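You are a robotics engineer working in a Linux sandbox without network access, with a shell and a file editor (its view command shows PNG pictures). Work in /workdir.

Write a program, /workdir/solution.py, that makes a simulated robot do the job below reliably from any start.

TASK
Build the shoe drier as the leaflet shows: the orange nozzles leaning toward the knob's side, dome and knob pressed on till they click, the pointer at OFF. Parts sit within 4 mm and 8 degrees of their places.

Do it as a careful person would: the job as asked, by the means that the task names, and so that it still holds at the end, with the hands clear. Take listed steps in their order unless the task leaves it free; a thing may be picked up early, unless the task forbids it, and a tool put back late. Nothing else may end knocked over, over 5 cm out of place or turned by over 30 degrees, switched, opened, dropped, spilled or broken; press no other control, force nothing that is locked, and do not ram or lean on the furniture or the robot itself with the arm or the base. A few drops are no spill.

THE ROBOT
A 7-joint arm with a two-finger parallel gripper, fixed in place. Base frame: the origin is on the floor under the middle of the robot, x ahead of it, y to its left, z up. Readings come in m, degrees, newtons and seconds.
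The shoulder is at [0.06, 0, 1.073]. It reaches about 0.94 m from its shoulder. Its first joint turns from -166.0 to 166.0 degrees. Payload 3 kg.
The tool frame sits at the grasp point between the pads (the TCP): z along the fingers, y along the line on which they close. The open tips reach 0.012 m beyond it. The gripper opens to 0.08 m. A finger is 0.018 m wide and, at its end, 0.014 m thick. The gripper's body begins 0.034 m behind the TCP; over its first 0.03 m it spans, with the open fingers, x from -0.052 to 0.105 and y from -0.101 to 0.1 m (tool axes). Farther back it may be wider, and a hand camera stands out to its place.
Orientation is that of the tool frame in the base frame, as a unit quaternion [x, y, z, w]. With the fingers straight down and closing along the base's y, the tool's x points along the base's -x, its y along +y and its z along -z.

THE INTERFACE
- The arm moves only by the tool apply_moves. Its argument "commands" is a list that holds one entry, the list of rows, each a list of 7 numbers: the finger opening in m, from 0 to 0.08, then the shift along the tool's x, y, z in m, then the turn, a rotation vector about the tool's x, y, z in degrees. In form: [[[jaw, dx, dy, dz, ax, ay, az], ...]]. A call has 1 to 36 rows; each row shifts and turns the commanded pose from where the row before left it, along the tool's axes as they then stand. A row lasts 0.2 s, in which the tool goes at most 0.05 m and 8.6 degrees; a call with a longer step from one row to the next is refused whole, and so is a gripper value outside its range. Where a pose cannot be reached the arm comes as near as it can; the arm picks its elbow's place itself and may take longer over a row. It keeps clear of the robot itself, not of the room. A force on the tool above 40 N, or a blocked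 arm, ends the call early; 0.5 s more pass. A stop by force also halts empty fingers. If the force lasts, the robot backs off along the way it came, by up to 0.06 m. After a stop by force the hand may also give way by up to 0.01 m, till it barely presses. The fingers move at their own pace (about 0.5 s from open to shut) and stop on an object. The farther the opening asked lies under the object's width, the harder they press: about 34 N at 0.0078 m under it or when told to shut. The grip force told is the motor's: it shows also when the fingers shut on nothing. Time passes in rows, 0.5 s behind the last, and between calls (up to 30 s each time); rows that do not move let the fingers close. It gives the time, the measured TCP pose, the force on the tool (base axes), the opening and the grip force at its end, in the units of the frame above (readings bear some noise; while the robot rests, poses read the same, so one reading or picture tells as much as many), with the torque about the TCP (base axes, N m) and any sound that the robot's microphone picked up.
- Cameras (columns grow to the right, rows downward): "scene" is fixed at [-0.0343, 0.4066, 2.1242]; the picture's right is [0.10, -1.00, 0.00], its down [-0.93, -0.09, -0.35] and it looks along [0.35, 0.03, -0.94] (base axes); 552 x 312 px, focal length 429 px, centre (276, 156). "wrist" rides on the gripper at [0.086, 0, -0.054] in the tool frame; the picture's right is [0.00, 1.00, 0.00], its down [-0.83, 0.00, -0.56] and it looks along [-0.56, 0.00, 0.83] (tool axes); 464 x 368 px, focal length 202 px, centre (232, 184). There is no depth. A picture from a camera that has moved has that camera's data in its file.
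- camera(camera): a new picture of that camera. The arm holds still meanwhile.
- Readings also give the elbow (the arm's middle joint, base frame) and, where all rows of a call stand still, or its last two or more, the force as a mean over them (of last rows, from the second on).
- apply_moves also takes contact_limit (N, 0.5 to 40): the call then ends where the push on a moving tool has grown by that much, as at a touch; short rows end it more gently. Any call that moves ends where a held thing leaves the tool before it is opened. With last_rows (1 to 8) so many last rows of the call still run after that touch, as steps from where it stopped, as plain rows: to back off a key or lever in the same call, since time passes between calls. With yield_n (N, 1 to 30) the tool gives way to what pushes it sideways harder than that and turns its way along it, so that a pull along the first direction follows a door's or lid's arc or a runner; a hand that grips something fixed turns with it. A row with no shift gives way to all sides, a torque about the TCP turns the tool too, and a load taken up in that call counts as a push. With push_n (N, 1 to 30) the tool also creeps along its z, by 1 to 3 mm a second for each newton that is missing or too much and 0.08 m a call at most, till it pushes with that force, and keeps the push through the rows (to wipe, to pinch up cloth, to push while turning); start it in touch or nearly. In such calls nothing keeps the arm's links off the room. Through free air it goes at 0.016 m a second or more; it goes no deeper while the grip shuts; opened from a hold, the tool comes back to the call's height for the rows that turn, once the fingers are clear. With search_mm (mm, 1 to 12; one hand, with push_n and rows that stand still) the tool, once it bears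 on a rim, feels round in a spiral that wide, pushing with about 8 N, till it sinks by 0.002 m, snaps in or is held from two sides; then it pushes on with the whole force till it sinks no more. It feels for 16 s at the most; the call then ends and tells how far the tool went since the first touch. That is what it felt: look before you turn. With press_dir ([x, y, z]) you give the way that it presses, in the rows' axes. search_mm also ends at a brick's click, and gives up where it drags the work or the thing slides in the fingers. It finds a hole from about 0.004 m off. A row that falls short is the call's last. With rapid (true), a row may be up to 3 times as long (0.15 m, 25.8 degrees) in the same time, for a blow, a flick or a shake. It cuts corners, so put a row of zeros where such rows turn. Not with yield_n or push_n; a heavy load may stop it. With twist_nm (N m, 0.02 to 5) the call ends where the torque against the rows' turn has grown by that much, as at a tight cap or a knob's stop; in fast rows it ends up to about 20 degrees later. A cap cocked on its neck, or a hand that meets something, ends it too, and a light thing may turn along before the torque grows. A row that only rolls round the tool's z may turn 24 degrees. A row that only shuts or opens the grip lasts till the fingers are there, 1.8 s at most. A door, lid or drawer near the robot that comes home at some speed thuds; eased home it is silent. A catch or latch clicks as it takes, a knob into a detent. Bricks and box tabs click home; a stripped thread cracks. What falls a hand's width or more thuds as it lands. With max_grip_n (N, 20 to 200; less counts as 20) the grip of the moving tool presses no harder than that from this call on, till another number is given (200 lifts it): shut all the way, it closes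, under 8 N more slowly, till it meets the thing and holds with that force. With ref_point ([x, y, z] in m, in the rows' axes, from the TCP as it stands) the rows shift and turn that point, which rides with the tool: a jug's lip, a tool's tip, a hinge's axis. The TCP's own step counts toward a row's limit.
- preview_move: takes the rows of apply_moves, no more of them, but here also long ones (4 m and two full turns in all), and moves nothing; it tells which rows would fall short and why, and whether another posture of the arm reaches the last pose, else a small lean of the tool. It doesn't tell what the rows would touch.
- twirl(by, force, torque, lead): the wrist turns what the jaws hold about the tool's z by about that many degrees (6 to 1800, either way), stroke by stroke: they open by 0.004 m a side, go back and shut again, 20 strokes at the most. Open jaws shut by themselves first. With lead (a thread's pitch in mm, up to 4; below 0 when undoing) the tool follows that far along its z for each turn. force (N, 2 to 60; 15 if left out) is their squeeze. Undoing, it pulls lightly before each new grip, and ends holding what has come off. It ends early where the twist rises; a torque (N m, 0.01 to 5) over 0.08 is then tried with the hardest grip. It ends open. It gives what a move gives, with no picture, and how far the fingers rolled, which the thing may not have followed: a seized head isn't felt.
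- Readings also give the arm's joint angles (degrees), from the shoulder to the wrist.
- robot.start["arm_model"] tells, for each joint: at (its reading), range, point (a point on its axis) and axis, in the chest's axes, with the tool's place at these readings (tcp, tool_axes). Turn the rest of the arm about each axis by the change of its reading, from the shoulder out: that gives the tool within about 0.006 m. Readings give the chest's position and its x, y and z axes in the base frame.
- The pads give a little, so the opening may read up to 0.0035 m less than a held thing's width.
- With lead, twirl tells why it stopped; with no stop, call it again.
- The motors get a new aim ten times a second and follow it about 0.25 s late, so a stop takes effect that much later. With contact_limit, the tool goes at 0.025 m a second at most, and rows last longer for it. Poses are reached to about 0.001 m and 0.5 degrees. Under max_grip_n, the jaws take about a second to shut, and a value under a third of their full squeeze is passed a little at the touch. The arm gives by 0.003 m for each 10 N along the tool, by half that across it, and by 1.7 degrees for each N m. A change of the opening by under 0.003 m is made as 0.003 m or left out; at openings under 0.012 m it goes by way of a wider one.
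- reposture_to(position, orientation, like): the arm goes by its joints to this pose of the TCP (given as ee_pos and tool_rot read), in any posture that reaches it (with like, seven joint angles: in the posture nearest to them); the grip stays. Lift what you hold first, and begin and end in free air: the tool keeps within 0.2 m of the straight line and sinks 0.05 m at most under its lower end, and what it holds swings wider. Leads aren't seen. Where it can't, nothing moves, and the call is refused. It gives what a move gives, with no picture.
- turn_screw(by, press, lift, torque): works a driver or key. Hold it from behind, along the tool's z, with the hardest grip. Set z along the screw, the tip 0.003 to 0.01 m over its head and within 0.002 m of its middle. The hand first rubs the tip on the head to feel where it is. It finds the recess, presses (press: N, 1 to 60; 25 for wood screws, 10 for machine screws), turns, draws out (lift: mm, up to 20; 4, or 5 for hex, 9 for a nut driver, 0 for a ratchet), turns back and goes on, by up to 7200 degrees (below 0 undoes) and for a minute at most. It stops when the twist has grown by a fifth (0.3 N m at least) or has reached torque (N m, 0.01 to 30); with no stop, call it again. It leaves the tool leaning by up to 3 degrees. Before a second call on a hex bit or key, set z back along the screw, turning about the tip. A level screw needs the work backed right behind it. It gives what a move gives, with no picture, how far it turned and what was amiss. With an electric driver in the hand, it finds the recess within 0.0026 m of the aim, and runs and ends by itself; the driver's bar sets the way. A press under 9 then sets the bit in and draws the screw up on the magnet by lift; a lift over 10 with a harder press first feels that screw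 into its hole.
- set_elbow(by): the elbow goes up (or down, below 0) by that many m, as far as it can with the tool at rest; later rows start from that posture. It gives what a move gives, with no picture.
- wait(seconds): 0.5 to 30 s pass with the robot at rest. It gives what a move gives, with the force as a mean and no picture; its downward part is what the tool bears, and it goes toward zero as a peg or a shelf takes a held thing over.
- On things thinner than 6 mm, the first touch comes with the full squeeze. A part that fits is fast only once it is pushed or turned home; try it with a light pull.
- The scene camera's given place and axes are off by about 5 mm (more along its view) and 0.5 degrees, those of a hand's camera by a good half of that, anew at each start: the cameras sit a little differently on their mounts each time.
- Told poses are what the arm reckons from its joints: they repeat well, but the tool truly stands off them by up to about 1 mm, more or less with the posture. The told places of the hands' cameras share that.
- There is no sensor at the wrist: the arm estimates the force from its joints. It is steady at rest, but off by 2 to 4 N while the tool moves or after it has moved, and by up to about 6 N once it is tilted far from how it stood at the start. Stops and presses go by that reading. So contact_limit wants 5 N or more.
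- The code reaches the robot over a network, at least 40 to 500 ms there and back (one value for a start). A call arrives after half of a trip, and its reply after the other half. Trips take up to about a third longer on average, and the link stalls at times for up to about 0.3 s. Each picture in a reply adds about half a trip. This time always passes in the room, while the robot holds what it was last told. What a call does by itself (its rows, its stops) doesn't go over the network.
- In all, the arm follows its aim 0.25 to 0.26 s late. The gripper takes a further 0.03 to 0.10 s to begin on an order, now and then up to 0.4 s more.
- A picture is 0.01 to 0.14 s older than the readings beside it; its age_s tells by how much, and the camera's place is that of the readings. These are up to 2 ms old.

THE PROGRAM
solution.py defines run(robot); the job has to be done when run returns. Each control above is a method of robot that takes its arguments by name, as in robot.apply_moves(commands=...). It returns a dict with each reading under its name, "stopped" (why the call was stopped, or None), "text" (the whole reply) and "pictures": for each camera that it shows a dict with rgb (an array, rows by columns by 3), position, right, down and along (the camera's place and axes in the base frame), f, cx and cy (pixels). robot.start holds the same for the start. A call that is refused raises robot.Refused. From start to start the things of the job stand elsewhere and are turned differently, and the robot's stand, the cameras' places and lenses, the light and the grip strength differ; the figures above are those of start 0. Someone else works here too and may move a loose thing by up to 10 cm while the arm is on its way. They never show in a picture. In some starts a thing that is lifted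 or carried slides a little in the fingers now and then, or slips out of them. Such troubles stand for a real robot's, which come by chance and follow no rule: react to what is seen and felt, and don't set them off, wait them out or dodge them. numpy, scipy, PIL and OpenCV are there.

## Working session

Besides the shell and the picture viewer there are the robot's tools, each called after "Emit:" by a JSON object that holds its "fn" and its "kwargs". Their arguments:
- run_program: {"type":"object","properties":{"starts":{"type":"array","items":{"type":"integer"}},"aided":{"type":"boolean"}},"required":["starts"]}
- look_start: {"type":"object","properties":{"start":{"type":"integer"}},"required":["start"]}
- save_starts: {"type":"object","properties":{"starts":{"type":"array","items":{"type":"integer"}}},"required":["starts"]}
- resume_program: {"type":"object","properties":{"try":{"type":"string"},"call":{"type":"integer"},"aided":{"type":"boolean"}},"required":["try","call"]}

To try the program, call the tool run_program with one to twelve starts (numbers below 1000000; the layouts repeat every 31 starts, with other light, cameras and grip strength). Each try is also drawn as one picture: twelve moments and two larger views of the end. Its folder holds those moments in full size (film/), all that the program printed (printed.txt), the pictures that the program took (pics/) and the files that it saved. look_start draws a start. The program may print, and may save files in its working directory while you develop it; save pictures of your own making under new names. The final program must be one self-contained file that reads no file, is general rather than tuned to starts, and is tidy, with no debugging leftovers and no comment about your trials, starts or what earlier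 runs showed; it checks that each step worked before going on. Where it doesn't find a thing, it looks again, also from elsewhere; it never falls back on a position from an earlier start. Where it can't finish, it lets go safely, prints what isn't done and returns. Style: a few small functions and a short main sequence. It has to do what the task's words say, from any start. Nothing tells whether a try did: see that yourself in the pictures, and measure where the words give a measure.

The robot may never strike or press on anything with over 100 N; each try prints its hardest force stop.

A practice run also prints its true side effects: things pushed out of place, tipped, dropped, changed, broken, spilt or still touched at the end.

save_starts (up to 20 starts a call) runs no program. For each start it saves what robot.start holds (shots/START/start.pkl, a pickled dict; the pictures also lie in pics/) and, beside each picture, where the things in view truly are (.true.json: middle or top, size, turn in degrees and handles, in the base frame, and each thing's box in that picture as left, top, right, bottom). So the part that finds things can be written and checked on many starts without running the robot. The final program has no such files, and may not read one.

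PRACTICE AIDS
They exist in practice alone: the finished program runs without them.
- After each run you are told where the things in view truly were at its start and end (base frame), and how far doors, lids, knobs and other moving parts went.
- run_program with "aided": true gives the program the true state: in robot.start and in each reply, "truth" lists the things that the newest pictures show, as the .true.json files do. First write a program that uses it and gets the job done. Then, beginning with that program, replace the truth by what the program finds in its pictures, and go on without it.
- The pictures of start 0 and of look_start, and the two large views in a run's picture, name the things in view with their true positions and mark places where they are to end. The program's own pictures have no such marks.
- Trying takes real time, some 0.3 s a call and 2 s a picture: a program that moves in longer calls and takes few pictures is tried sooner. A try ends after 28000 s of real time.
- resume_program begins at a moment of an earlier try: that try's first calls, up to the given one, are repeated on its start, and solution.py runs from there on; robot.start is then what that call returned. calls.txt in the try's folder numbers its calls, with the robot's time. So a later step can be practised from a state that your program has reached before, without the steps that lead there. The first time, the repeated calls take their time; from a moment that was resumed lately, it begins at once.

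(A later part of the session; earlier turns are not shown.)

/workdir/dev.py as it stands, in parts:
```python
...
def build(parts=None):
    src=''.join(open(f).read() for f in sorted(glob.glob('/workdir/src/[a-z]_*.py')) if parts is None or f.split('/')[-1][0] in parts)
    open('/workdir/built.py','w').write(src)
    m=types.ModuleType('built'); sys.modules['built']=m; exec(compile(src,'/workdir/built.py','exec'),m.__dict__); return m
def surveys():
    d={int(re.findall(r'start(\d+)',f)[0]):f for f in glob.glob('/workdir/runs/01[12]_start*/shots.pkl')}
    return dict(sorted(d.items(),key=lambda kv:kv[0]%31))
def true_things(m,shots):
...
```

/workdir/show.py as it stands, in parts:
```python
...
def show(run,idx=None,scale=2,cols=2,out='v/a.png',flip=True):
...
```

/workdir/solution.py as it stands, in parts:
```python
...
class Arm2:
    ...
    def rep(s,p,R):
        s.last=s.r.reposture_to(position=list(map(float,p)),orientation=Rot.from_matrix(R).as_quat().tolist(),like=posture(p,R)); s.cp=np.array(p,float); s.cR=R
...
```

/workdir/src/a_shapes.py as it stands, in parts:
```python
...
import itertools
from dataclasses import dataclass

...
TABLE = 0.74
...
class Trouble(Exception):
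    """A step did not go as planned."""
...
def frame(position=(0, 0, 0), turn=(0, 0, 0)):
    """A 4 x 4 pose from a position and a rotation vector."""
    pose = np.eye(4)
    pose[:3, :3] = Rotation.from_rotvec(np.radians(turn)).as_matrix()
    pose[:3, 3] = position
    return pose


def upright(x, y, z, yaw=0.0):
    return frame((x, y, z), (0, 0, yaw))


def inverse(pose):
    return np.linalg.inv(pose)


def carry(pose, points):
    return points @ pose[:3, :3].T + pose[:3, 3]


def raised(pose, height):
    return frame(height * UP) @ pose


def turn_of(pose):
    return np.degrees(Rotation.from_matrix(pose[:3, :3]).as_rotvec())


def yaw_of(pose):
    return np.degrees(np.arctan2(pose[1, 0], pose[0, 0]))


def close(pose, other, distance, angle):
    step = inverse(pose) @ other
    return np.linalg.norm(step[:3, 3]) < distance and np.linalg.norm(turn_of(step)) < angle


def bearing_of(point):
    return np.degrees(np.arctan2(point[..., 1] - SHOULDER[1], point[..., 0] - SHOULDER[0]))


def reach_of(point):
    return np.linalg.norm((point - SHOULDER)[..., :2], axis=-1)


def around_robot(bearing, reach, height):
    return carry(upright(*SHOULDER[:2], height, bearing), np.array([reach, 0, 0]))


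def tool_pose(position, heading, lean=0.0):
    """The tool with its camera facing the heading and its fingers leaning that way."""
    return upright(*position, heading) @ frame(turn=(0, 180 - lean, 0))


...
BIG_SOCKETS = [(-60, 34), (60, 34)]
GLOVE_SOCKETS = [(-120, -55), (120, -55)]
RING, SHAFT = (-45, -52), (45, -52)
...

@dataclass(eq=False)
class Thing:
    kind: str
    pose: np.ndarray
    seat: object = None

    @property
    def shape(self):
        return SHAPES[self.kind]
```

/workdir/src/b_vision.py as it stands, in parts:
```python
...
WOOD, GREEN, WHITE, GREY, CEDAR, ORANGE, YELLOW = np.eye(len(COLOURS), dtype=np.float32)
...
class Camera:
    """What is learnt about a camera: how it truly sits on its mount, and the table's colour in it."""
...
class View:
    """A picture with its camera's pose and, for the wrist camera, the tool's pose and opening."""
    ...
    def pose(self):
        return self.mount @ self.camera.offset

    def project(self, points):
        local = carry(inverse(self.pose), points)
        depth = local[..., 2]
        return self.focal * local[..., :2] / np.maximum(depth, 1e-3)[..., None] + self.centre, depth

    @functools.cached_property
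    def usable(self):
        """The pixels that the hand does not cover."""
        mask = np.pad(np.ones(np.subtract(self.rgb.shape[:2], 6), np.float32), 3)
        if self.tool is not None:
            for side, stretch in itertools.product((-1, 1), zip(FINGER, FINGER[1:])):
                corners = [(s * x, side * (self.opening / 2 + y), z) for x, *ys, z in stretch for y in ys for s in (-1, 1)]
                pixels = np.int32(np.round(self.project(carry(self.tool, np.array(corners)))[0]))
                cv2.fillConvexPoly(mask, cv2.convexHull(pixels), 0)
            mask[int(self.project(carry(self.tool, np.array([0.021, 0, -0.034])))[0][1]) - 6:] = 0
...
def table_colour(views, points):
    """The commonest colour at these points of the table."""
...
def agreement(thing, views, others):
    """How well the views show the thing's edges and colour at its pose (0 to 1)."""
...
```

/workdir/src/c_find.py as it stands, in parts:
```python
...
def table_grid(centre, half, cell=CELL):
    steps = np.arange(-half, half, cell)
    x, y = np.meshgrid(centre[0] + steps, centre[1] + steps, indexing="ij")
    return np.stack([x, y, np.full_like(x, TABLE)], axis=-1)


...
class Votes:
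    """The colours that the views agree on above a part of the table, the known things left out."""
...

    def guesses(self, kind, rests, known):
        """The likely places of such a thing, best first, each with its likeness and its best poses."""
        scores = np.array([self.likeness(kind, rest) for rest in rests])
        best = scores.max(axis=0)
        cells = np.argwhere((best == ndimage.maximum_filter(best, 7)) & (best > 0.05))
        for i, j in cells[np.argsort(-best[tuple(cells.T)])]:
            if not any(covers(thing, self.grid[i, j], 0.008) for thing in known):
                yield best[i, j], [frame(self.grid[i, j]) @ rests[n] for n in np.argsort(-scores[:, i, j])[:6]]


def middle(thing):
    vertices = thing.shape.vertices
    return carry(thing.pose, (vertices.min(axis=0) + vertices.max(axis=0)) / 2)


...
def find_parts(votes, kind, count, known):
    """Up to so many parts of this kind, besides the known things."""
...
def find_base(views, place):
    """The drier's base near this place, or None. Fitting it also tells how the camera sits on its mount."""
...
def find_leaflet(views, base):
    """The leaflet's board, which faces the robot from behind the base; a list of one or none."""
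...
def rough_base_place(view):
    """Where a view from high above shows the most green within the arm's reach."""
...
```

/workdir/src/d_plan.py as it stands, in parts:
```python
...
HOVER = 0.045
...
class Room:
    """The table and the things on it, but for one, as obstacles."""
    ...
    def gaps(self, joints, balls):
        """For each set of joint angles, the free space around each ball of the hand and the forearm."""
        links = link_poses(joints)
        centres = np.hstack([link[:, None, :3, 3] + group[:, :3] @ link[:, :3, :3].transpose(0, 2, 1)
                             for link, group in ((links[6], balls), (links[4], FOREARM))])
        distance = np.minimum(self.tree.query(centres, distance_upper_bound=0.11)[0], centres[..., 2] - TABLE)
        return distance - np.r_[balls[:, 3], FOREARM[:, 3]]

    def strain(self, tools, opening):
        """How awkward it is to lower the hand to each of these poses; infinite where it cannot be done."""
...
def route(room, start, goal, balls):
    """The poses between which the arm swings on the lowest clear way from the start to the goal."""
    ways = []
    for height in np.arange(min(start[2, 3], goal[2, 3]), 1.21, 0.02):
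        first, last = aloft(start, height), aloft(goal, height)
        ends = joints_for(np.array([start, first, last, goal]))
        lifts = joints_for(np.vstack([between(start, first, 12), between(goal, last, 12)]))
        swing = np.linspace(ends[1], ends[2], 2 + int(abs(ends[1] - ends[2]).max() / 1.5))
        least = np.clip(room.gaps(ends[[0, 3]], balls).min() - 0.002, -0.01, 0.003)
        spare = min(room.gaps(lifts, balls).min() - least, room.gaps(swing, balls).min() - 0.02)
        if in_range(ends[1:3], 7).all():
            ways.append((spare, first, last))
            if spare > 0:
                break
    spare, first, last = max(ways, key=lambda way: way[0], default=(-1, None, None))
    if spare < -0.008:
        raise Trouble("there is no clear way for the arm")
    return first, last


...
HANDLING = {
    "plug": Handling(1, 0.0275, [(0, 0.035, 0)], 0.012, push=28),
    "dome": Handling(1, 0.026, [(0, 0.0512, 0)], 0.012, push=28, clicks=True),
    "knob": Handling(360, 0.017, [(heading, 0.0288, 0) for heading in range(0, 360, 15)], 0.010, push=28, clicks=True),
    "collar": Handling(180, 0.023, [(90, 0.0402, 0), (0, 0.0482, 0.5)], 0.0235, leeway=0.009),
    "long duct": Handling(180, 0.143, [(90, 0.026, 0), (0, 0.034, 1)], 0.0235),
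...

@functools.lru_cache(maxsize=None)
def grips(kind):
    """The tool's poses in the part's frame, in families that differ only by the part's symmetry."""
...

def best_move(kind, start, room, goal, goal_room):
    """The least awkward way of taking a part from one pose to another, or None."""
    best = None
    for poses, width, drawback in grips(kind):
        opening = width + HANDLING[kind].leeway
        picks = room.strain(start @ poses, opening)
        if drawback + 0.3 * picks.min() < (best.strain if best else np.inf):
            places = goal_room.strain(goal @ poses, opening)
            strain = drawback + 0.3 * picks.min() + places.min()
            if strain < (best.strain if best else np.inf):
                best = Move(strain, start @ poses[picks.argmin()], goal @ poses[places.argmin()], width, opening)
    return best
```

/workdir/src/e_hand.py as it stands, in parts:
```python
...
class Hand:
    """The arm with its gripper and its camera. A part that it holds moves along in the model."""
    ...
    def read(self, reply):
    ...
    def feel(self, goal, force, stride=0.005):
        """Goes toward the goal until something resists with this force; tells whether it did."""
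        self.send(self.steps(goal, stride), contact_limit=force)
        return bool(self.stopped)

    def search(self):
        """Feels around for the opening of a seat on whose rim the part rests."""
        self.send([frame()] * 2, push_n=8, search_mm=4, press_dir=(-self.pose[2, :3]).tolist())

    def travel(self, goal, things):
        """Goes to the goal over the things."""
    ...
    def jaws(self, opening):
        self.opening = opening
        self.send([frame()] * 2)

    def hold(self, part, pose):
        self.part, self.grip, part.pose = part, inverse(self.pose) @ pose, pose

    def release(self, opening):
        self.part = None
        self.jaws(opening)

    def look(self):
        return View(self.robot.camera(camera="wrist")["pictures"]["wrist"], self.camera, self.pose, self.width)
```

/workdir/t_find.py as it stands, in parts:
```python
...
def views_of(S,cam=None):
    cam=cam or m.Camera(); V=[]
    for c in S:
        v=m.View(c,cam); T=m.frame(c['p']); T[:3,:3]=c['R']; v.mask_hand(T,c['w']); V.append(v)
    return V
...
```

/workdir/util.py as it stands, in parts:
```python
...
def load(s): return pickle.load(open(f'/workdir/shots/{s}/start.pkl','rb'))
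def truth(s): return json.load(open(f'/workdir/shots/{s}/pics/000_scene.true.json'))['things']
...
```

```bash
cd /workdir && python - <<'E'
def sub(path,a,b):
    s=open(path).read(); assert s.count(a)==1,(path,a); open(path,'w').write(s.replace(a,b))
s=open('src/d_plan.py').read()
i=s.index('@dataclass\nclass Move'); j=s.index('@functools.lru_cache')
s=s[:i]+'''@dataclass
class Move:
    """A way of taking a part to a goal: the tool's poses in the part's frame, for taking and for leaving it."""
    strain: float = np.inf
    part: Thing = None
    goal: np.ndarray = None
    take: np.ndarray = None
    leave: np.ndarray = None
    width: float = None

    @property
    def opening(self):
        return self.width + HANDLING[self.part.kind].leeway


'''+s[j:]
i=s.index('def best_move')
s=s[:i]+'''def least(moves):
    return min(moves, key=lambda move: move.strain, default=Move())


def best_move(part, goal, room):
    """The least awkward way of taking the part to the goal."""
    best = Move(part=part, goal=goal)
    for poses, width, drawback in grips(part.kind):
        opening = width + HANDLING[part.kind].leeway
        takes = drawback + 0.3 * room.strain(part.pose @ poses, opening)
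        if takes.min() < best.strain:
            leaves = room.strain(goal @ poses, opening)
            move = Move(takes.min() + leaves.min(), part, goal, poses[takes.argmin()], poses[leaves.argmin()], width)
            best = least([best, move])
    return best


def twin(kind, pose, like):
    """Of the poses in which such a part looks the same, the one nearest to another."""
    symmetry = HANDLING[kind].symmetry
    return pose @ upright(0, 0, 0, symmetry * round(yaw_of(inverse(pose) @ like) / symmetry))


# ---------------------------------------------------------------- planning ahead
# A list of things begins with the drier's base.

@dataclass(eq=False)
class Seat:
    kind: str
    place: np.ndarray  # in the base's frame


LEAFLET_STEPS = [("plug", [RING], 55), ("dome", [RING], 55), ("knob", [SHAFT], 56.5), ("collar", BIG_SOCKETS, 55),
                 ("long duct", BIG_SOCKETS, 55), ("shoe nozzle", BIG_SOCKETS, 193.4),
                 ("short duct", GLOVE_SOCKETS, 55), ("glove nozzle", GLOVE_SOCKETS, 137)]
SEATS = [Seat(kind, frame(np.r_[at, height] / 1000)) for kind, places, height in LEAFLET_STEPS for at in places]
AWKWARD = 4.5


def loose(things, kinds=HANDLING):
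    return [thing for thing in things if thing.kind in kinds and not thing.seat]


def empty_seats(things):
    return [seat for seat in SEATS if all(thing.seat is not seat for thing in things)]


def easiest_move(seat, things):
    return least(best_move(part, things[0].pose @ seat.place, Room(things, part)) for part in loose(things, [seat.kind]))


def awkward_parts(seats, things):
    """The parts that will be hard to take when their turn comes, each with its goal and the room at that time."""
    future = [replace(thing) for thing in things]
    for seat in seats:
        move = easiest_move(seat, future)
        if move.part:
            part, room = things[future.index(move.part)], Room(future, move.part)
            move.part.pose, move.part.seat = move.goal, seat
            if move.strain > AWKWARD and move.strain > AWKWARD + best_move(move.part, move.goal, room).strain:
                yield part, move.goal, room


def free_spots(things, bare, count):
    """The roomiest of the bare places of the table, now and once the drier is built."""
    built = things + [Thing(seat.kind, things[0].pose @ seat.place) for seat in SEATS]
    skin = np.vstack([carry(thing.pose, thing.shape.skin[::4]) for thing in built])
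    layers = [(cKDTree(skin[skin[:, 2] > TABLE + height, :2]), need) for height, need in ((-1, 0.08), (0.06, 0.15), (0.12, 0.2))]
    space = np.min([tree.query(bare[:, :2])[0] / need for tree, need in layers], axis=0)
    for _ in range(count):
        spot = bare[space.argmax()]
        space[np.linalg.norm(bare - spot, axis=1) < 0.08] = 0
        yield spot


def move_aside(part, things, bare, goal=None, later_room=None):
    """The best move of the part to a free spot, from which it may later have to go on to a goal."""
    moves, room = [], Room(things, part)
    for spot in free_spots([thing for thing in things if thing is not part], bare, 3):
        for turn in range(0, HANDLING[part.kind].symmetry, 90):
            move = best_move(part, upright(*spot, bearing_of(spot) + turn), room)
            if later_room and np.isfinite(move.strain):
                move.strain += 0.5 * best_move(Thing(part.kind, move.goal), goal, later_room).strain
            moves.append(move)
    return least(moves)


def clearing_move(seats, things, bare):
    """A move that makes an awkward part easier to take: of the part itself, or of a neighbour in its way."""
    for part, goal, later_room in awkward_parts(seats, things):
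        moves = [move_aside(part, things, bare, goal, later_room)]
        if moves[0].strain > 2 * AWKWARD:
            others = sorted(loose(things), key=lambda thing: np.linalg.norm(middle(thing) - middle(part)))
            for other in others[1:4]:
                move = move_aside(other, things, bare)
                move.strain += 2 + move_aside(part, [t for t in things if t is not other], bare, goal, later_room).strain
                moves.append(move)
        if np.isfinite(least(moves).strain):
            return least(moves)
    return None
'''
open('src/d_plan.py','w').write(s)
sub('src/a_shapes.py','from dataclasses import dataclass','from dataclasses import dataclass, replace')
sub('src/d_plan.py','''        least = np.clip(room.gaps(ends[[0, 3]], balls).min() - 0.002, -0.01, 0.003)
        spare = min(room.gaps(lifts, balls).min() - least,''','''        tight = np.clip(room.gaps(ends[[0, 3]], balls).min() - 0.002, -0.01, 0.003)
        spare = min(room.gaps(lifts, balls).min() - tight,''')
sub('src/b_vision.py','''    @functools.cached_property
    def usable(self):''','''    def refresh(self):
        """Forgets what was worked out with an earlier offset of the camera."""
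        for name in ("usable", "shares"):
            vars(self).pop(name, None)

    @functools.cached_property
    def usable(self):''')
sub('src/c_find.py','''    def guesses(self, kind, rests, known):''','''    def bare_places(self, things):
        """Places of the table amid the things that show nothing but wood, at a handy reach."""
        wood = ndimage.uniform_filter(self.levels[0] @ WOOD, 15)[::4, ::4]
        grid = self.grid[::4, ::4]
        among = Delaunay(np.vstack([carry(thing.pose, thing.shape.vertices)[:, :2] for thing in things]))
        return grid[(wood > 0.6) & (among.find_simplex(grid[..., :2]) >= 0) & (abs(reach_of(grid) - 0.57) < 0.16)]

    def guesses(self, kind, rests, known):''')
E
cat > src/f_task.py <<'E'


# ---------------------------------------------------------------- the job

SEARCH_ORDER = ["shoe nozzle", "glove nozzle", "plug", "long duct", "collar", "short duct", "dome", "knob"]
IN_HAND = (0.0015, 0.0015, 0.0007, 1.5, 1.5, 3)
UNDER_HAND = (0.003, 0.003, 0.0007, 0.2, 0.2, 1)
IN_SOCKET = (0.0003, 0.0003, 0.0005, 1.5, 1.5, 2)
ON_SEAT = (0.0007, 0.0007, 0.003, 1.5, 1.5, 5)
CLOSE_UP = (4, 3, 2, 1.5, 1, 0.7)


def survey_poses(place, things):
    """Poses that show the table around this place from the front, from behind and from above."""
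    bearing, reach = bearing_of(place), min(reach_of(place), 0.72)
    low = 1.08 if any(thing.seat and thing.kind == "long duct" for thing in things) else 1.03
    return ([tool_pose(around_robot(bearing + turn, 0.53, 1.16), bearing + turn, -10) for turn in (-32, 3, 38)]
            + [tool_pose(around_robot(bearing + turn, 0.76, 1.14), bearing + turn + 180, -15) for turn in (35, 12, -10, -30)]
            + [tool_pose(around_robot(bearing, reach, low), bearing + turn) for turn in (90, -90)])


class Job:
    """What is known of the table, and the steps of the work."""

    def __init__(self, robot):
        self.robot, self.hand, self.things, self.bare, self.origin = robot, Hand(robot), [], None, None

    @property
    def base(self):
        return self.things[0]

    def put_base(self, pose):
        """Takes over a new pose of the base, and of the parts on it."""
        pose = upright(*pose[:2, 3], TABLE, yaw_of(pose))
        change = pose @ inverse(self.base.pose)
        for thing in self.things:
            if thing is self.base or thing.seat:
                thing.pose = change @ thing.pose

    def survey(self):
        """Finds the base, the leaflet and all loose parts."""
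        hand, views = self.hand, []
        place = middle(self.base) if self.things else rough_base_place(View(self.robot.start["pictures"]["scene"], Camera()))[0]
        for pose in survey_poses(place, self.things):
            hand.travel(pose, self.things)
            views.append(hand.look())
        hand.camera.table_colour = table_colour(views, table_grid(place, 0.3, 0.01))
        if self.things:
            self.things = [thing for thing in self.things if thing not in loose(self.things)]
        else:
            base = find_base(views, place)
            if not base:
                raise Trouble("the drier's base was not found")
            for view in views:
                view.refresh()
            self.things = [base] + find_leaflet(views, base)
        votes = Votes(views, middle(self.base), 0.7, self.things)
        for kind in SEARCH_ORDER:
            count = sum(seat.kind == kind for seat in empty_seats(self.things))
            self.things += find_parts(votes, kind, count, self.things) if count else []
        self.bare = votes.bare_places(self.things)

    def inspect(self, part, turns=(0,)):
        """Looks closely at a loose part and corrects its pose."""
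        poses = [part.pose @ upright(0, 0, 0, turn) for turn in turns]
        score, seen = settle(part.kind, poses, [self.hand.look()], [thing for thing in self.things if thing is not part])
        if score < 0.3:
            raise Trouble(f"the {part.kind} is not where it was")
        part.pose = twin(part.kind, seen.pose, part.pose)

    def take(self, move):
        """Grips the part and lifts it; gives the move as it then stands."""
        hand, part = self.hand, move.part
        for _ in range(3):
            if not np.isfinite(move.strain):
                break
            before, hand.opening = part.pose, move.opening
            hand.travel(raised(part.pose @ move.take, HOVER), self.things)
            self.inspect(part, (0, -30, 30, -60, 60, 90) if HANDLING[part.kind].symmetry == 180 else (0,))
            if close(part.pose, before, 0.006, 10):
                self.grasp(move)
                return move
            move = best_move(part, move.goal, Room(self.things, part))
        raise Trouble(f"the {part.kind} cannot be reached")

    def grasp(self, move):
        hand, part = self.hand, move.part
        hand.move(raised(part.pose @ move.take, 0.035))
        if hand.feel(part.pose @ move.take, 8):
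            raise Trouble(f"the fingers met something on their way to the {part.kind}")
        self.inspect(part)
        if not close(hand.pose, part.pose @ move.take, 0.005, 10):
            raise Trouble(f"the {part.kind} has moved")
        hand.move(part.pose @ move.take)
        hand.jaws(0)
        if abs(hand.width - move.width) > 0.003:
            raise Trouble(f"the {part.kind} is not rightly between the fingers")
        self.origin = replace(move, goal=part.pose, leave=move.take)
        hand.hold(part, part.pose)
        hand.move(raised(hand.pose, HOVER))

    def measure_grip(self, view):
        """Corrects the pose of the part in the hand."""
        part = self.hand.part
        fit(part, [view], self.things, IN_HAND, CLOSE_UP, axes=frame(self.hand.pose[:3, 3]))
        self.hand.hold(part, part.pose)

    def measure_seat(self, view, seat):
        """The pose that the view gives for a part on this seat."""
        base = replace(self.base)
        fit(base, [view], self.things[1:], UNDER_HAND, CLOSE_UP)
        if agreement(base, [view], self.things[1:]) < 0.25:
            raise Trouble("the base is not where it was")
        self.put_base(base.pose)
        goal = base.pose @ seat.place
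        for duct in self.things:
            if duct.seat and "duct" in duct.kind and "nozzle" in seat.kind and all(duct.seat.place[:2, 3] == seat.place[:2, 3]):
                seen = Thing(duct.kind, base.pose @ inverse(self.base.pose) @ duct.pose)
                fit(seen, [view], [thing for thing in self.things if thing is not duct], IN_SOCKET, CLOSE_UP)
                duct.pose = self.base.pose @ inverse(base.pose) @ seen.pose
                goal = seen.pose @ inverse(duct.seat.place) @ seat.place
        return goal

    def tool_for(self, goal, move, height=0.0):
        """Where the tool has to be for the part in the hand to stand so high over the goal."""
        like = move.goal @ move.leave @ self.hand.grip
        return raised(twin(move.part.kind, goal, like), height) @ inverse(self.hand.grip)

    def line_up(self, move, seat):
        """Brings the part in the hand just over its seat, by sight; gives the seat's pose."""
        hand, entry = self.hand, HANDLING[seat.kind].entry
        hand.travel(self.tool_for(self.base.pose @ seat.place, move, 0.055), self.things)
        for height in (entry + 0.008, entry + 0.004, entry + 0.004):
            view = hand.look()
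            self.measure_grip(view)
            goal = self.measure_seat(view, seat)
            error = (move.part.pose[:2, 3] - goal[:2, 3])
            hand.move(self.tool_for(goal, move, height), 0.02)
            if height < entry + 0.005 and np.linalg.norm(error) < 0.0015:
                break
        return goal

    def press(self, move, goal):
        """Lowers the part into its seat and presses it home; tells whether it got there."""
        hand, part, handling = self.hand, move.part, HANDLING[move.part.kind]

        def gap():
            return part.pose[2, 3] - goal[2, 3]

        hand.clicked = False
        hand.feel(self.tool_for(goal, move, -0.005), 7, 0.004)
        if gap() > handling.entry - 0.002:
            hand.search()
        for force in (handling.push, 20, 32):
            if gap() < handling.entry - 0.002 and force >= handling.push:
                hand.feel(raised(hand.pose, -gap() - 0.004 - force * 0.0004), force, 0.0015)
                if gap() < 0.002 and (hand.clicked or not handling.clicks):
                    return True
        return False

    def check(self, part, seat):
        """Looks whether the part sits on its seat."""
        view = self.hand.look()
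        goal = self.measure_seat(view, seat)
        seen = Thing(part.kind, goal)
        others = [thing for thing in self.things if thing is not part]
        fit(seen, [view], others, ON_SEAT, CLOSE_UP)
        if agreement(seen, [view], others) < 0.25 or not close(twin(part.kind, seen.pose, goal), goal, 0.003, 7):
            raise Trouble(f"the {part.kind} does not sit on its seat")

    def mount(self, seat):
        hand = self.hand
        move = easiest_move(seat, self.things)
        if not move.part:
            raise Trouble(f"no {seat.kind} was found")
        move = self.take(move)
        for _ in range(3):
            goal = self.line_up(move, seat)
            if self.press(move, goal):
                break
            hand.move(raised(hand.pose, HOVER), 0.01)
        else:
            raise Trouble(f"the {seat.kind} does not go home")
        hand.release(move.opening)
        move.part.pose, move.part.seat = twin(seat.kind, move.part.pose, goal), seat
        hand.move(raised(hand.pose, HOVER), 0.02)
        self.check(move.part, seat)

    def set_down(self, move):
        """Stands the part in the hand on the table, at the move's goal."""
        hand = self.hand
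        hand.travel(self.tool_for(move.goal, move, HOVER), self.things)
        self.measure_grip(hand.look())
        hand.move(self.tool_for(move.goal, move, 0.015))
        hand.feel(self.tool_for(move.goal, move, -0.006), 7, 0.003)
        hand.release(move.opening)
        move.part.pose = upright(*move.part.pose[:2, 3], TABLE, yaw_of(move.part.pose))
        hand.move(raised(hand.pose, HOVER), 0.02)
        self.inspect(move.part)

    def make_room(self):
        """Moves parts aside that would be hard to take; for all steps to come, once tall parts go up."""
        seats = empty_seats(self.things)
        if seats[0].kind in ("plug", "dome", "knob", "collar"):
            seats = seats[:1]
        for _ in range(6):
            move = clearing_move(seats, self.things, self.bare)
            if not move:
                break
            self.set_down(self.take(move))

    def back_off(self):
        """Puts back what the hand holds, and lifts the open hand."""
        hand = self.hand
        if hand.part:
            hand.move(raised(hand.pose, HOVER), 0.01)
            self.set_down(self.origin)
        else:
            hand.jaws(min(0.08, max(hand.opening, hand.width + 0.012)))
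            hand.move(raised(hand.pose, HOVER), 0.02)

    def withdraw(self):
        self.hand.travel(tool_pose(around_robot(bearing_of(self.hand.pose[:3, 3]), 0.4, 1.15), bearing_of(self.hand.pose[:3, 3])), self.things)


def run(robot):
    job, surveyed = Job(robot), False
    for _ in range(4):
        try:
            if surveyed:
                job.back_off()
            surveyed = True
            job.survey()
            while empty_seats(job.things):
                job.make_room()
                job.mount(empty_seats(job.things)[0])
            break
        except (Trouble, robot.Refused) as trouble:
            print("Trouble:", trouble)
    job.withdraw()
    missing = [seat.kind for seat in empty_seats(job.things)]
    print("Not mounted: " + ", ".join(missing) if missing else "The shoe drier is built.")
E
cat > src/dev_suffix.py <<'E'


# ================= development instrumentation
import pickle, time, traceback
LOG = open('log.txt', 'w')
SHOTS = []
def say(*a):
    LOG.write(' '.join(str(x) for x in a) + '\n'); LOG.flush()
def mm(v): return np.round(np.asarray(v) * 1000, 1).tolist()
def pp(p): return f'{mm(p[:3,3])} y{yaw_of(p):.1f} t{np.degrees(np.arccos(min(1,abs(p[2,2])))):.1f}'
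def dd(a, b):
    return f'd{mm(b[:3,3]-a[:3,3])} r{np.round(turn_of(b@inverse(a)),1).tolist()}'
JOB = []
class Spy:
    def __init__(s, r): s.r = r; s.start = r.start; s.Refused = r.Refused; s.n = 0; s.last = r.start
    def __getattr__(s, name):
        def call(**k):
            s.n += 1
            try: rep = getattr(s.r, name)(**k)
            except s.r.Refused as e:
                say('   REFUSED', name, e); raise
            if name == 'camera':
                j = JOB[0]; c = dict(rep['pictures'][k['camera']])
                c.update(tool=j.hand.pose, w=j.hand.width, offset=j.hand.camera.offset, colour=j.hand.camera.table_colour, truth=rep.get('truth'), name=TAG[-1], call=s.n,
                         things=[(t.kind, t.pose, SEATS.index(t.seat) if t.seat else None, t is j.hand.part) for t in j.things])
                c['rgb'] = cv2.imencode('.png', np.asarray(c['rgb']))[1]
                say(f'   #{s.n} shot {len(SHOTS)}'); SHOTS.append(c)
            else:
                s.last = rep
                opt = {a: b for a, b in k.items() if a in ('contact_limit', 'push_n')}
                st = rep['stopped'] or ''
                if 'changed by as much' in st: st = 'CL'
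                say(f'   #{s.n} {name[:3]} t{rep["t"]} {mm(rep["ee_pos"])} F{rep["force"]} w{rep["grip_width"]}', opt or '', rep.get('heard') or '', st[:200],
                    rep['joint angles'] if name[:3] == 'rep' else '', rep['text'][-420:].replace('\n', '|') if 'search_mm' in k else '', [x for x in rep['text'].split('\n') if 'short' in x or 'could not' in x] or '')
            return rep
        return call
TAG = ['']
def wrap(cls, name, show=None):
    f = getattr(cls, name)
    def g(self, *a, **k):
        what = next((x.kind if hasattr(x, 'kind') else x.part.kind for x in a if hasattr(x, 'kind') or getattr(x, 'part', None)), '')
        TAG.append(f'{name} {what}'); say(' ' * (len(TAG) - 2) + '>', name, what)
        try:
            r = f(self, *a, **k)
            if show: say('  =', name, show(self, r, *a))
            return r
        except Trouble as e:
            say('  !!', name, e); raise
        finally: TAG.pop()
    setattr(cls, name, g)
wrap(Job, 'survey', lambda s, r: '; '.join(f'{t.kind} {pp(t.pose)}' for t in s.things) + f' | cam {mm(s.hand.camera.offset[:3,3])} {np.round(turn_of(s.hand.camera.offset),2)} bare {len(s.bare)}')
wrap(Job, 'take', lambda s, r, m: f'strain {r.strain:.1f} lean {np.degrees(np.arcsin(r.take[2,0])):.0f} w {r.width}')
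wrap(Job, 'press', lambda s, r, m, g: f'{r} clicked {s.hand.clicked} {dd(g, twin(m.part.kind, m.part.pose, g))}')
for n in [n for n in ('mount', 'inspect', 'line_up', 'check', 'set_down', 'back_off', 'grasp') if hasattr(Job, n)]: wrap(Job, n)
_fit, _agree = fit, agreement
def fit(thing, views, *a, **k):
    p = thing.pose; _fit(thing, views, *a, **k)
    if len(views) == 1 and not TAG[-1].startswith(('inspect', 'survey')): say('     fit', thing.kind, dd(p, thing.pose), 'a%.2f' % _agree(thing, views, a[0]))
_settle = settle
def settle(kind, poses, views, others):
    r = _settle(kind, poses, views, others)
    if not TAG[-1].startswith('survey'): say('     settle', kind, 'a%.2f' % r[0], dd(poses[0], twin(kind, r[1].pose, poses[0])))
    return r
_init = Job.__init__
def _new(self, robot): _init(self, robot); JOB.append(self)
Job.__init__ = _new
_run = run
def run(robot):
    t0 = time.time(); spy = Spy(robot)
    try: _run(spy)
    except Exception: say(traceback.format_exc()); print(traceback.format_exc()[-600:])
    finally:
        pickle.dump(SHOTS, open('shots.pkl', 'wb')); say('end', spy.last['t'], 'real', round(time.time() - t0), spy.last.get('stops so far'))
E
cat > mk.py <<'E'
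import glob,sys
src=''.join(open(f).read() for f in sorted(glob.glob('/workdir/src/[a-z]_*.py')))
if 'final' not in sys.argv: src+=open('/workdir/src/dev_suffix.py').read()
for a in sys.argv[1:]:
    if a.endswith('.py'): src+=open(a).read()
compile(src,'s','exec'); open('/workdir/solution.py','w').write(src); print(len(src.splitlines()),'lines')
E
python - <<'E'
s=open('/workdir/t_find.py').read()
s=s.replace("v=m.View(c,cam); T=m.frame(c['p']); T[:3,:3]=c['R']; v.mask_hand(T,c['w']); V.append(v)","T=m.frame(c['p']); T[:3,:3]=c['R']; V.append(m.View(c,cam,T,c['w']))")
open('/workdir/t_find.py','w').write(s)
E
cat > t_plan2.py <<'E'
from dev import *
import time
from util import truth
m=build('abcd')
def layout(l):
    T=[]
    for st in (l,l+31,l+62):
        try: T.append({'truth':truth(st)})
        except Exception: pass
    for st,f in surveys().items():
        if st%31==l: T+=pickle.load(open(f,'rb'))
    T=true_things(m,T); T.sort(key=lambda t:t.kind!='base'); return T
def one(l):
    t0=time.time(); T=layout(l); line=f'{l} n{len(T)}'
    grid=m.table_grid(T[0].pose[:3,3],.7,.016); among=m.Delaunay(np.vstack([m.carry(t.pose,t.shape.vertices)[:,:2] for t in T]))
    bare=grid[(among.find_simplex(grid[...,:2])>=0)&(abs(m.reach_of(grid)-.57)<.16)]
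    def tl(mv): return f'{mv.strain:.0f}'+(f'/{np.degrees(np.arcsin(mv.take[2,0])):.0f}' if mv.take is not None and abs(mv.take[2,0])>.2 else '')
    while m.empty_seats(T):
        seats=m.empty_seats(T)
        for _ in range(6):
            mv=m.clearing_move(seats[:1] if seats[0].kind in('plug','dome','knob','collar') else seats,T,bare)
            if not mv: break
            line+=f' [{mv.part.kind} {tl(mv)}]'; mv.part.pose=mv.goal
        mv=m.easiest_move(seats[0],T)
        if mv.strain>3: line+=f' {seats[0].kind}:{tl(mv)}'
        mv.part.pose,mv.part.seat=mv.goal,seats[0]
    return line+f' t{time.time()-t0:.0f}'
if __name__=='__main__':
    import multiprocessing as mp
    with mp.Pool(2) as p:
        for l in p.imap(one,[int(a) for a in sys.argv[1:]] or range(31)): print(l,flush=True)
E
python mk.py; export OMP_NUM_THREADS=1 OPENBLAS_NUM_THREADS=1; time python t_plan2.py
```

```text
1268 lines
0 n15 [short duct 2] [short duct 4/18] short duct:6 glove nozzle:4 t17
1 n15 [short duct 16] [short duct 13/-36] short duct:4 t22
2 n15 collar:inf [short duct 6] short duct:6 glove nozzle:3 t16
3 n15 [long duct 4] [long duct 7/36] [short duct 5/18] short duct:3 t17
4 n15 [long duct 7/36] t10
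5 n15 [shoe nozzle 4/27] [short duct 11/45] long duct:3/-18 t16
6 n15 [short duct 7/27] long duct:4/27 short duct:5 t13
7 n15 t9
8 n15 [long duct 6/-27] t11
9 n15 t8
10 n15 t9
11 n15 [short duct 2] long duct:inf t25
12 n15 collar:inf t12
13 n15 collar:3 short duct:7 glove nozzle:5 t10
14 n15 collar:5/-18 long duct:3/18 t9
15 n15 [short duct 4] short duct:3/18 t14
16 n15 t9
17 n15 t9
18 n15 long duct:4/18 t9
19 n15 [shoe nozzle 6/27] t11
20 n15 t9
21 n15 [short duct 2] t15
22 n14 knob:5/27 t9
23 n14 [long duct 3] [short duct 3] short duct:5 short duct:4 glove nozzle:6 glove nozzle:5 t101
24 n14 [collar 7/-27] t10
25 n14 [long duct 8/36] t12
26 n14 [short duct 3] t19
27 n14 [knob 8/36] [short duct 16/-45] t44
28 n14 t10
29 n14 long duct:inf t19
30 n14 t10
real	4m19.955s
user	8m23.522s
sys	0m0.132s
```

Emit:
{"fn": "run_program", "kwargs": {"starts": [9,17], "aided": true}}

```text
start 9: the program ran to its end; ended at 521 s after 352 calls; force stops 0; side effects: none; picture: runs/013_start9/film.png
truly, at the start (base frame, m): drier base middle [0.428, 0.435, 0.779], turned -37.0 degrees; cedar plug middle [0.284, 0.36, 0.755], turned 28.0 degrees; drip collar middle [0.425, 0.711, 0.751], turned -14.0 degrees; long air duct middle [0.272, 0.726, 0.82], turned 118.0 degrees; shoe nozzle middle [0.572, 0.282, 0.771], turned -68.0 degrees; short air duct middle [0.662, 0.348, 0.79], turned -19.0 degrees; glove nozzle middle [0.527, 0.162, 0.775], turned 36.0 degrees; drip collar middle [0.022, 0.653, 0.751], turned -70.0 degrees; long air duct middle [0.195, 0.618, 0.82], turned 70.0 degrees; shoe nozzle middle [0.814, 0.276, 0.771], turned 134.0 degrees; short air duct middle [0.679, 0.278, 0.79], turned -8.0 degrees; glove nozzle middle [0.646,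 0.14, 0.775], turned -153.0 degrees; vent dome middle [0.135, 0.55, 0.758], turned 101.0 degrees; timer knob middle [0.389, 0.237, 0.75], turned -26.0 degrees
truly, at the end (base frame, m): drier base middle [0.427, 0.434, 0.779], turned -37.0 degrees; drip collar middle [0.496, 0.426, 0.806], turned 143.0 degrees; long air duct middle [0.495, 0.426, 0.875], turned -37.0 degrees; shoe nozzle middle [0.392, 0.488, 0.964], turned -38.0 degrees; short air duct middle [0.49, 0.318, 0.845], turned -37.0 degrees; glove nozzle middle [0.489, 0.318, 0.912], turned -37.0 degrees; drip collar middle [0.4, 0.498, 0.806], turned 143.0 degrees; long air duct middle [0.4, 0.497, 0.875], turned -38.0 degrees; shoe nozzle middle [0.489, 0.416, 0.964], turned -38.0 degrees; short air duct middle [0.298, 0.463, 0.845], turned 144.0 degrees; glove nozzle middle [0.299, 0.462, 0.912], turned 143.0 degrees; vent dome middle [0.36, 0.42, 0.814], turned 53.0 degrees; timer knob middle [0.432, 0.366, 0.807], turned -36.0 degrees
Trouble: the shoe nozzle does not sit on its seat
The shoe drier is built.

start 17: the program ran to its end; ended at 270 s after 159 calls; force stops 3, the hardest at 436 N; side effects: gd base is still touched; picture: runs/013_start17/film.png
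truly, at the start (base frame, m): drier base middle [0.387, 0.516, 0.779], turned -48.0 degrees; cedar plug middle [0.23, 0.452, 0.755], turned 33.0 degrees; drip collar middle [0.216, 0.675, 0.751], turned -40.0 degrees; long air duct middle [0.227, 0.806, 0.82], turned -68.0 degrees; shoe nozzle middle [0.604, 0.266, 0.771], turned -143.0 degrees; short air duct middle [0.602, 0.425, 0.79], turned -43.0 degrees; glove nozzle middle [0.387, 0.157, 0.775], turned 45.0 degrees; drip collar middle [0.094, 0.773, 0.751], turned -7.0 degrees; long air duct middle [0.044, 0.619, 0.82], turned 76.0 degrees; shoe nozzle middle [0.684, 0.221, 0.771], turned 4.0 degrees; short air duct middle [0.54, 0.31, 0.79], turned -83.0 degrees; glove nozzle middle [0.546, 0.103, 0.775], turned -149.0 degrees; vent dome middle [0.099, 0.527, 0.758], turned 28.0 degrees; timer knob middle [0.305, 0.254, 0.75], turned 74.0 degrees
truly, at the end (base frame, m): drier base middle [0.25, 0.29, 0.778], turned 27.0 degrees; drip collar middle [0.216, 0.675, 0.751], turned -40.0 degrees; long air duct middle [0.227, 0.806, 0.82], turned -68.0 degrees; shoe nozzle middle [0.604, 0.266, 0.771], turned -143.0 degrees; short air duct middle [0.602, 0.425, 0.79], turned -43.0 degrees; glove nozzle middle [0.387, 0.157, 0.775], turned 45.0 degrees; drip collar middle [0.094, 0.773, 0.751], turned -7.0 degrees; long air duct middle [0.044, 0.619, 0.82], turned 76.0 degrees; shoe nozzle middle [0.684, 0.221, 0.771], turned 4.0 degrees; short air duct middle [0.54, 0.31, 0.79], turned -83.0 degrees; glove nozzle middle [0.546, 0.103, 0.775], turned -149.0 degrees; vent dome middle [0.233, 0.223, 0.811], turned 10.0 degrees; timer knob middle [0.313, 0.264, 0.806], turned 8.0 degrees
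Trouble: the base is not where it was
Trouble: the knob slipped out of the fingers
Trouble: the arm was stopped on its way
Trouble: the arm was stopped on its way
Not mounted: knob, collar, collar, long duct, long duct, shoe nozzle, shoe nozzle, short duct, short duct, glove nozzle, glove nozzle
```

```bash
cd /workdir && cut -c1-260 runs/013_start17/log.txt | sed -n '28,150p'
```

```text
   #27 shot 8
  = survey base [385.8, 515.7, 740.0] y-48.0 t0.0; leaflet [632.3, 681.2, 741.7] y-48.4 t0.2; shoe nozzle [681.5, 232.4, 739.9] y4.6 t0.0; shoe nozzle [609.1, 256.2, 740.1] y-143.8 t0.0; glove nozzle [386.1, 156.4, 740.0] y44.7 t0.0; glove nozzle [545.3, 102.6
> mount plug
 > take plug
   #28 rep t56.4 [229.8, 451.1, 812.6] F[1.6, 1.2, -0.5] w0.08    [69.5, 18.3, -0.1, 140.4, -0.5, 21.3, 55.4]  
   #29 app t57.4 [229.1, 451.5, 812.5] F[1.2, 0.9, -0.7] w0.051      
  > inspect plug
   #30 shot 9
     settle plug a0.62 d[-0.2, -0.3, 0.1] r[0.0, 0.0, 0.1]
  > grasp plug
   #31 app t58.5 [229.2, 450.8, 802.9] F[0.9, 0.4, 0.3] w0.051      
   #32 app t60.7 [229.4, 451.7, 767.4] F[1.6, 0.8, 0.2] w0.051 {'contact_limit': 8}     
   > inspect plug
   #33 shot 10
     settle plug a0.65 d[-0.6, 0.4, 0.2] r[0.0, 0.0, -0.3]
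   #34 app t61.9 [228.8, 451.1, 767.3] F[1.6, 0.4, 0.1] w0.051      
   #35 app t63.5 [228.8, 451.2, 767.2] F[1.6, 0.4, 0.0] w0.0348      
   #36 app t64.7 [228.7, 451.3, 812.7] F[0.2, 0.5, -0.7] w0.0348      
  = take strain 0.0 lean -0 w 0.035
 > line_up plug
   #37 app t65.8 [228.6, 451.1, 852.8] F[0.0, 1.4, -0.5] w0.0348      
   #38 rep t69.5 [317.1, 514.2, 877.0] F[0.2, 1.3, -0.8] w0.0348    [61.2, 20.8, 2.3, 121.8, -1.8, 37.8, -67.6]  
   #39 app t70.4 [316.8, 514.8, 877.0] F[0.5, 1.2, -0.7] w0.0348      
   #40 shot 11
     fit plug d[-0.5, 1.2, -0.1] r[-0.2, -0.2, 0.2] a0.70
     fit base d[0.3, 0.5, -0.6] r[0.1, -0.1, 0.0] a0.79
   #41 app t71.9 [318.6, 513.6, 841.1] F[0.9, 1.1, -0.5] w0.0348      
   #42 shot 12
     fit plug d[0.5, -0.8, 0.8] r[0.1, -0.1, 0.4] a0.74
     fit base d[0.0, 0.2, -0.7] r[0.0, 0.1, 0.0] a0.80
   #43 app t73.2 [317.9, 514.8, 837.4] F[1.1, 1.0, -0.2] w0.0348      
 > press plug
   #44 app t74.4 [318.7, 514.4, 833.6] F[1.4, -2.2, 1.6] w0.0348 {'contact_limit': 7}  CL   
   #45 app t80.7 [318.6, 511.6, 829.8] F[1.2, -2.2, 1.4] w0.0347 {'push_n': 8}  stopped in row 2: it sank and bears again, or is held from two sides; the commanded pose is now the measured one   [59.6, 26.1, 3.4, 122.6, -1.9, 30.8, -67.9]|elbow: [0.163, 0.1859
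   #46 app t84.6 [318.5, 512.4, 821.6] F[0.1, -2.1, 3.1] w0.0347 {'contact_limit': 28}  CL   
  = press True clicked False d[0.7, -1.8, 0.9] r[0.8, -0.2, 0.3]
   #47 app t85.8 [318.5, 512.6, 821.3] F[1.1, 0.5, -0.1] w0.0507      
   #48 app t87.2 [319.0, 512.5, 866.3] F[0.7, 1.9, -0.1] w0.0507      
 > check plug
   #49 shot 13
     fit base d[-0.5, -1.0, -0.5] r[0.1, -0.0, 0.4] a0.84
     fit plug d[0.4, 0.2, 0.8] r[-0.1, 0.7, -0.5] a0.58
> mount dome
 > take dome
   #50 app t89.0 [319.1, 512.6, 871.2] F[0.4, 1.0, -0.6] w0.0667      
   #51 rep t91.9 [97.5, 526.4, 871.6] F[0.9, 0.0, -0.5] w0.0667    [84.4, 15.2, 1.4, 131.9, -0.5, 32.9, 24.4]  
   #52 app t93.1 [98.6, 526.3, 810.8] F[0.6, 0.4, 0.2] w0.0667      
  > inspect dome
   #53 shot 14
     settle dome a0.76 d[-0.4, -0.5, 1.5] r[0.0, -0.0, -0.5]
  > grasp dome
   #54 app t94.2 [97.5, 525.1, 802.9] F[0.8, 1.2, 0.5] w0.0667      
   #55 app t96.4 [97.1, 526.5, 768.1] F[0.5, 1.5, 0.6] w0.0667 {'contact_limit': 8}     
   > inspect dome
   #56 shot 15
     settle dome a0.79 d[-0.1, -0.4, -0.9] r[-0.0, 0.0, -0.4]
   #57 app t97.5 [97.4, 525.6, 766.8] F[0.3, 1.8, -0.1] w0.0667      
   #58 app t99.2 [97.3, 525.6, 766.7] F[0.3, 1.8, -0.1] w0.052      
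   #59 app t100.4 [97.8, 525.3, 811.1] F[0.1, 1.3, 0.3] w0.052      
  = take strain 0.0 lean -0 w 0.0512
 > line_up dome
   #60 app t102.0 [98.5, 524.7, 891.8] F[1.0, 1.1, -1.8] w0.052      
   #61 rep t104.4 [316.9, 513.9, 891.4] F[-0.7, 1.1, -0.3] w0.052    [63.0, 19.0, 0.5, 122.1, -0.5, 38.8, 96.4]  
   #62 app t105.4 [316.9, 514.1, 876.2] F[0.3, -0.5, 0.1] w0.052      
   #63 shot 16
     fit dome d[-0.3, -0.1, -0.3] r[-0.3, 0.2, 0.4] a0.67
     fit base d[-0.1, -0.9, -0.4] r[0.0, 0.1, -0.0] a0.81
   #64 app t106.9 [316.8, 512.5, 840.1] F[0.0, 0.4, 0.7] w0.052      
   #65 shot 17
     fit dome d[-0.4, 0.2, 0.6] r[-0.0, 0.1, 0.3] a0.64
     fit base d[0.3, -0.1, -0.3] r[0.0, 0.1, 0.0] a0.85
   #66 app t108.1 [318.3, 511.9, 836.8] F[0.0, 0.6, -0.2] w0.052      
 > press dome
   #67 app t109.9 [317.1, 513.1, 823.2] F[0.1, 0.9, 1.5] w0.052 {'contact_limit': 7}  CL   
   #68 app t112.7 [316.4, 512.7, 821.6] F[-2.9, -0.2, 2.4] w0.052 {'contact_limit': 28} snap CL   
  = press True clicked True d[-1.3, 0.1, 1.2] r[-0.4, -0.2, 0.2]
   #69 app t113.9 [318.3, 512.9, 821.4] F[0.4, 0.6, -0.1] w0.067      
   #70 app t115.2 [318.4, 512.4, 866.4] F[0.5, 1.4, -0.5] w0.067      
 > check dome
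   #71 shot 18
     fit base d[-0.2, -0.5, -0.4] r[0.1, 0.1, 0.2] a0.83
     fit dome d[0.2, 0.5, 1.4] r[1.1, -1.0, -1.1] a0.56
> mount knob
 > take knob
   #72 rep t121.5 [304.7, 254.8, 861.8] F[0.7, 1.1, 0.1] w0.067    [46.9, -3.9, 0.1, 159.3, -7.6, 32.9, -21.8]  
   #73 app t122.7 [303.8, 255.6, 802.2] F[-0.2, 0.4, 0.4] w0.045      
  > inspect knob
   #74 shot 19
     settle knob a0.56 d[0.3, -1.2, 0.1] r[0.0, -0.0, -5.2]
  > grasp knob
   #75 app t123.8 [304.1, 253.4, 792.2] F[-0.1, 1.7, 0.9] w0.045      
   #76 app t126.0 [304.6, 254.2, 757.3] F[1.0, 1.3, 0.4] w0.045 {'contact_limit': 8}     
   > inspect knob
   #77 shot 20
     settle knob a0.46 d[-0.3, -0.1, 0.2] r[0.0, -0.0, -0.1]
   #78 app t127.1 [304.6, 254.2, 757.5] F[1.2, 1.0, 0.2] w0.045      
   #79 app t128.3 [304.6, 254.1, 757.4] F[1.1, 1.0, 0.1] w0.0288      
   #80 app t129.4 [304.3, 253.6, 802.1] F[0.8, 0.6, -1.2] w0.0288      
  = take strain 0.9 lean 9 w 0.0288
 > line_up knob
   #81 rep t132.7 [378.0, 444.9, 868.8] F[0.1, 1.7, -0.5] w0.0288    [53.9, 17.7, -0.5, 128.8, 16.0, 32.9, 87.0]  
   #82 app t133.6 [377.6, 445.2, 868.7] F[-0.2, 1.8, -0.5] w0.0288      
   #83 shot 21
     fit knob d[-1.3, -0.0, 0.7] r[-0.9, 0.5, 1.1] a0.77
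     fit base d[0.1, -0.2, -0.7] r[0.2, -0.2, 0.0] a0.81
   #84 app t135.1 [379.3, 443.9, 830.0] F[0.5, 1.4, -0.1] w0.0288      
   #85 shot 22
     fit knob d[-0.3, 0.6, 0.3] r[-0.2, -0.0, 0.0] a0.78
     fit base d[0.2, -0.2, -0.9] r[0.1, -0.0, 0.0] a0.81
   #86 app t136.3 [379.0, 444.1, 825.4] F[0.9, 1.6, 0.4] w0.0288      
 > press knob
   #87 app t137.9 [378.2, 445.0, 814.6] F[0.3, 5.0, -1.9] w0.0286 {'contact_limit': 7} snap CL   
   #88 app t140.6 [378.2, 445.2, 814.5] F[-3.0, 0.1, 2.8] w0.0286 {'contact_limit': 28}  CL   
   #89 app t143.3 [378.3, 445.1, 814.3] F[-3.3, -1.0, 5.1] w0.0286 {'contact_limit': 32}  CL   
  = press False clicked True d[-1.3, 1.4, 2.7] r[0.0, 0.1, 0.6]
   #90 app t145.1 [378.8, 444.9, 858.4] F[1.2, -0.3, -10.2] w0.0288      
 > line_up knob
   #91 rep t145.9 [379.0, 443.5, 867.3] F[0.9, 0.0, -11.2] w0.0289    [53.2, 17.5, 0.1, 129.8, 16.8, 30.9, 87.1]  
   #92 app t146.9 [379.6, 443.6, 867.7] F[1.0, 0.3, -11.6] w0.0288      
   #93 shot 23
     fit knob d[-0.2, 0.1, -0.9] r[-0.2, 0.1, 1.2] a0.55
     fit base d[-0.6, 0.2, 0.1] r[0.0, 0.0, 0.1] a0.13
  !! line_up the base is not where it was
```

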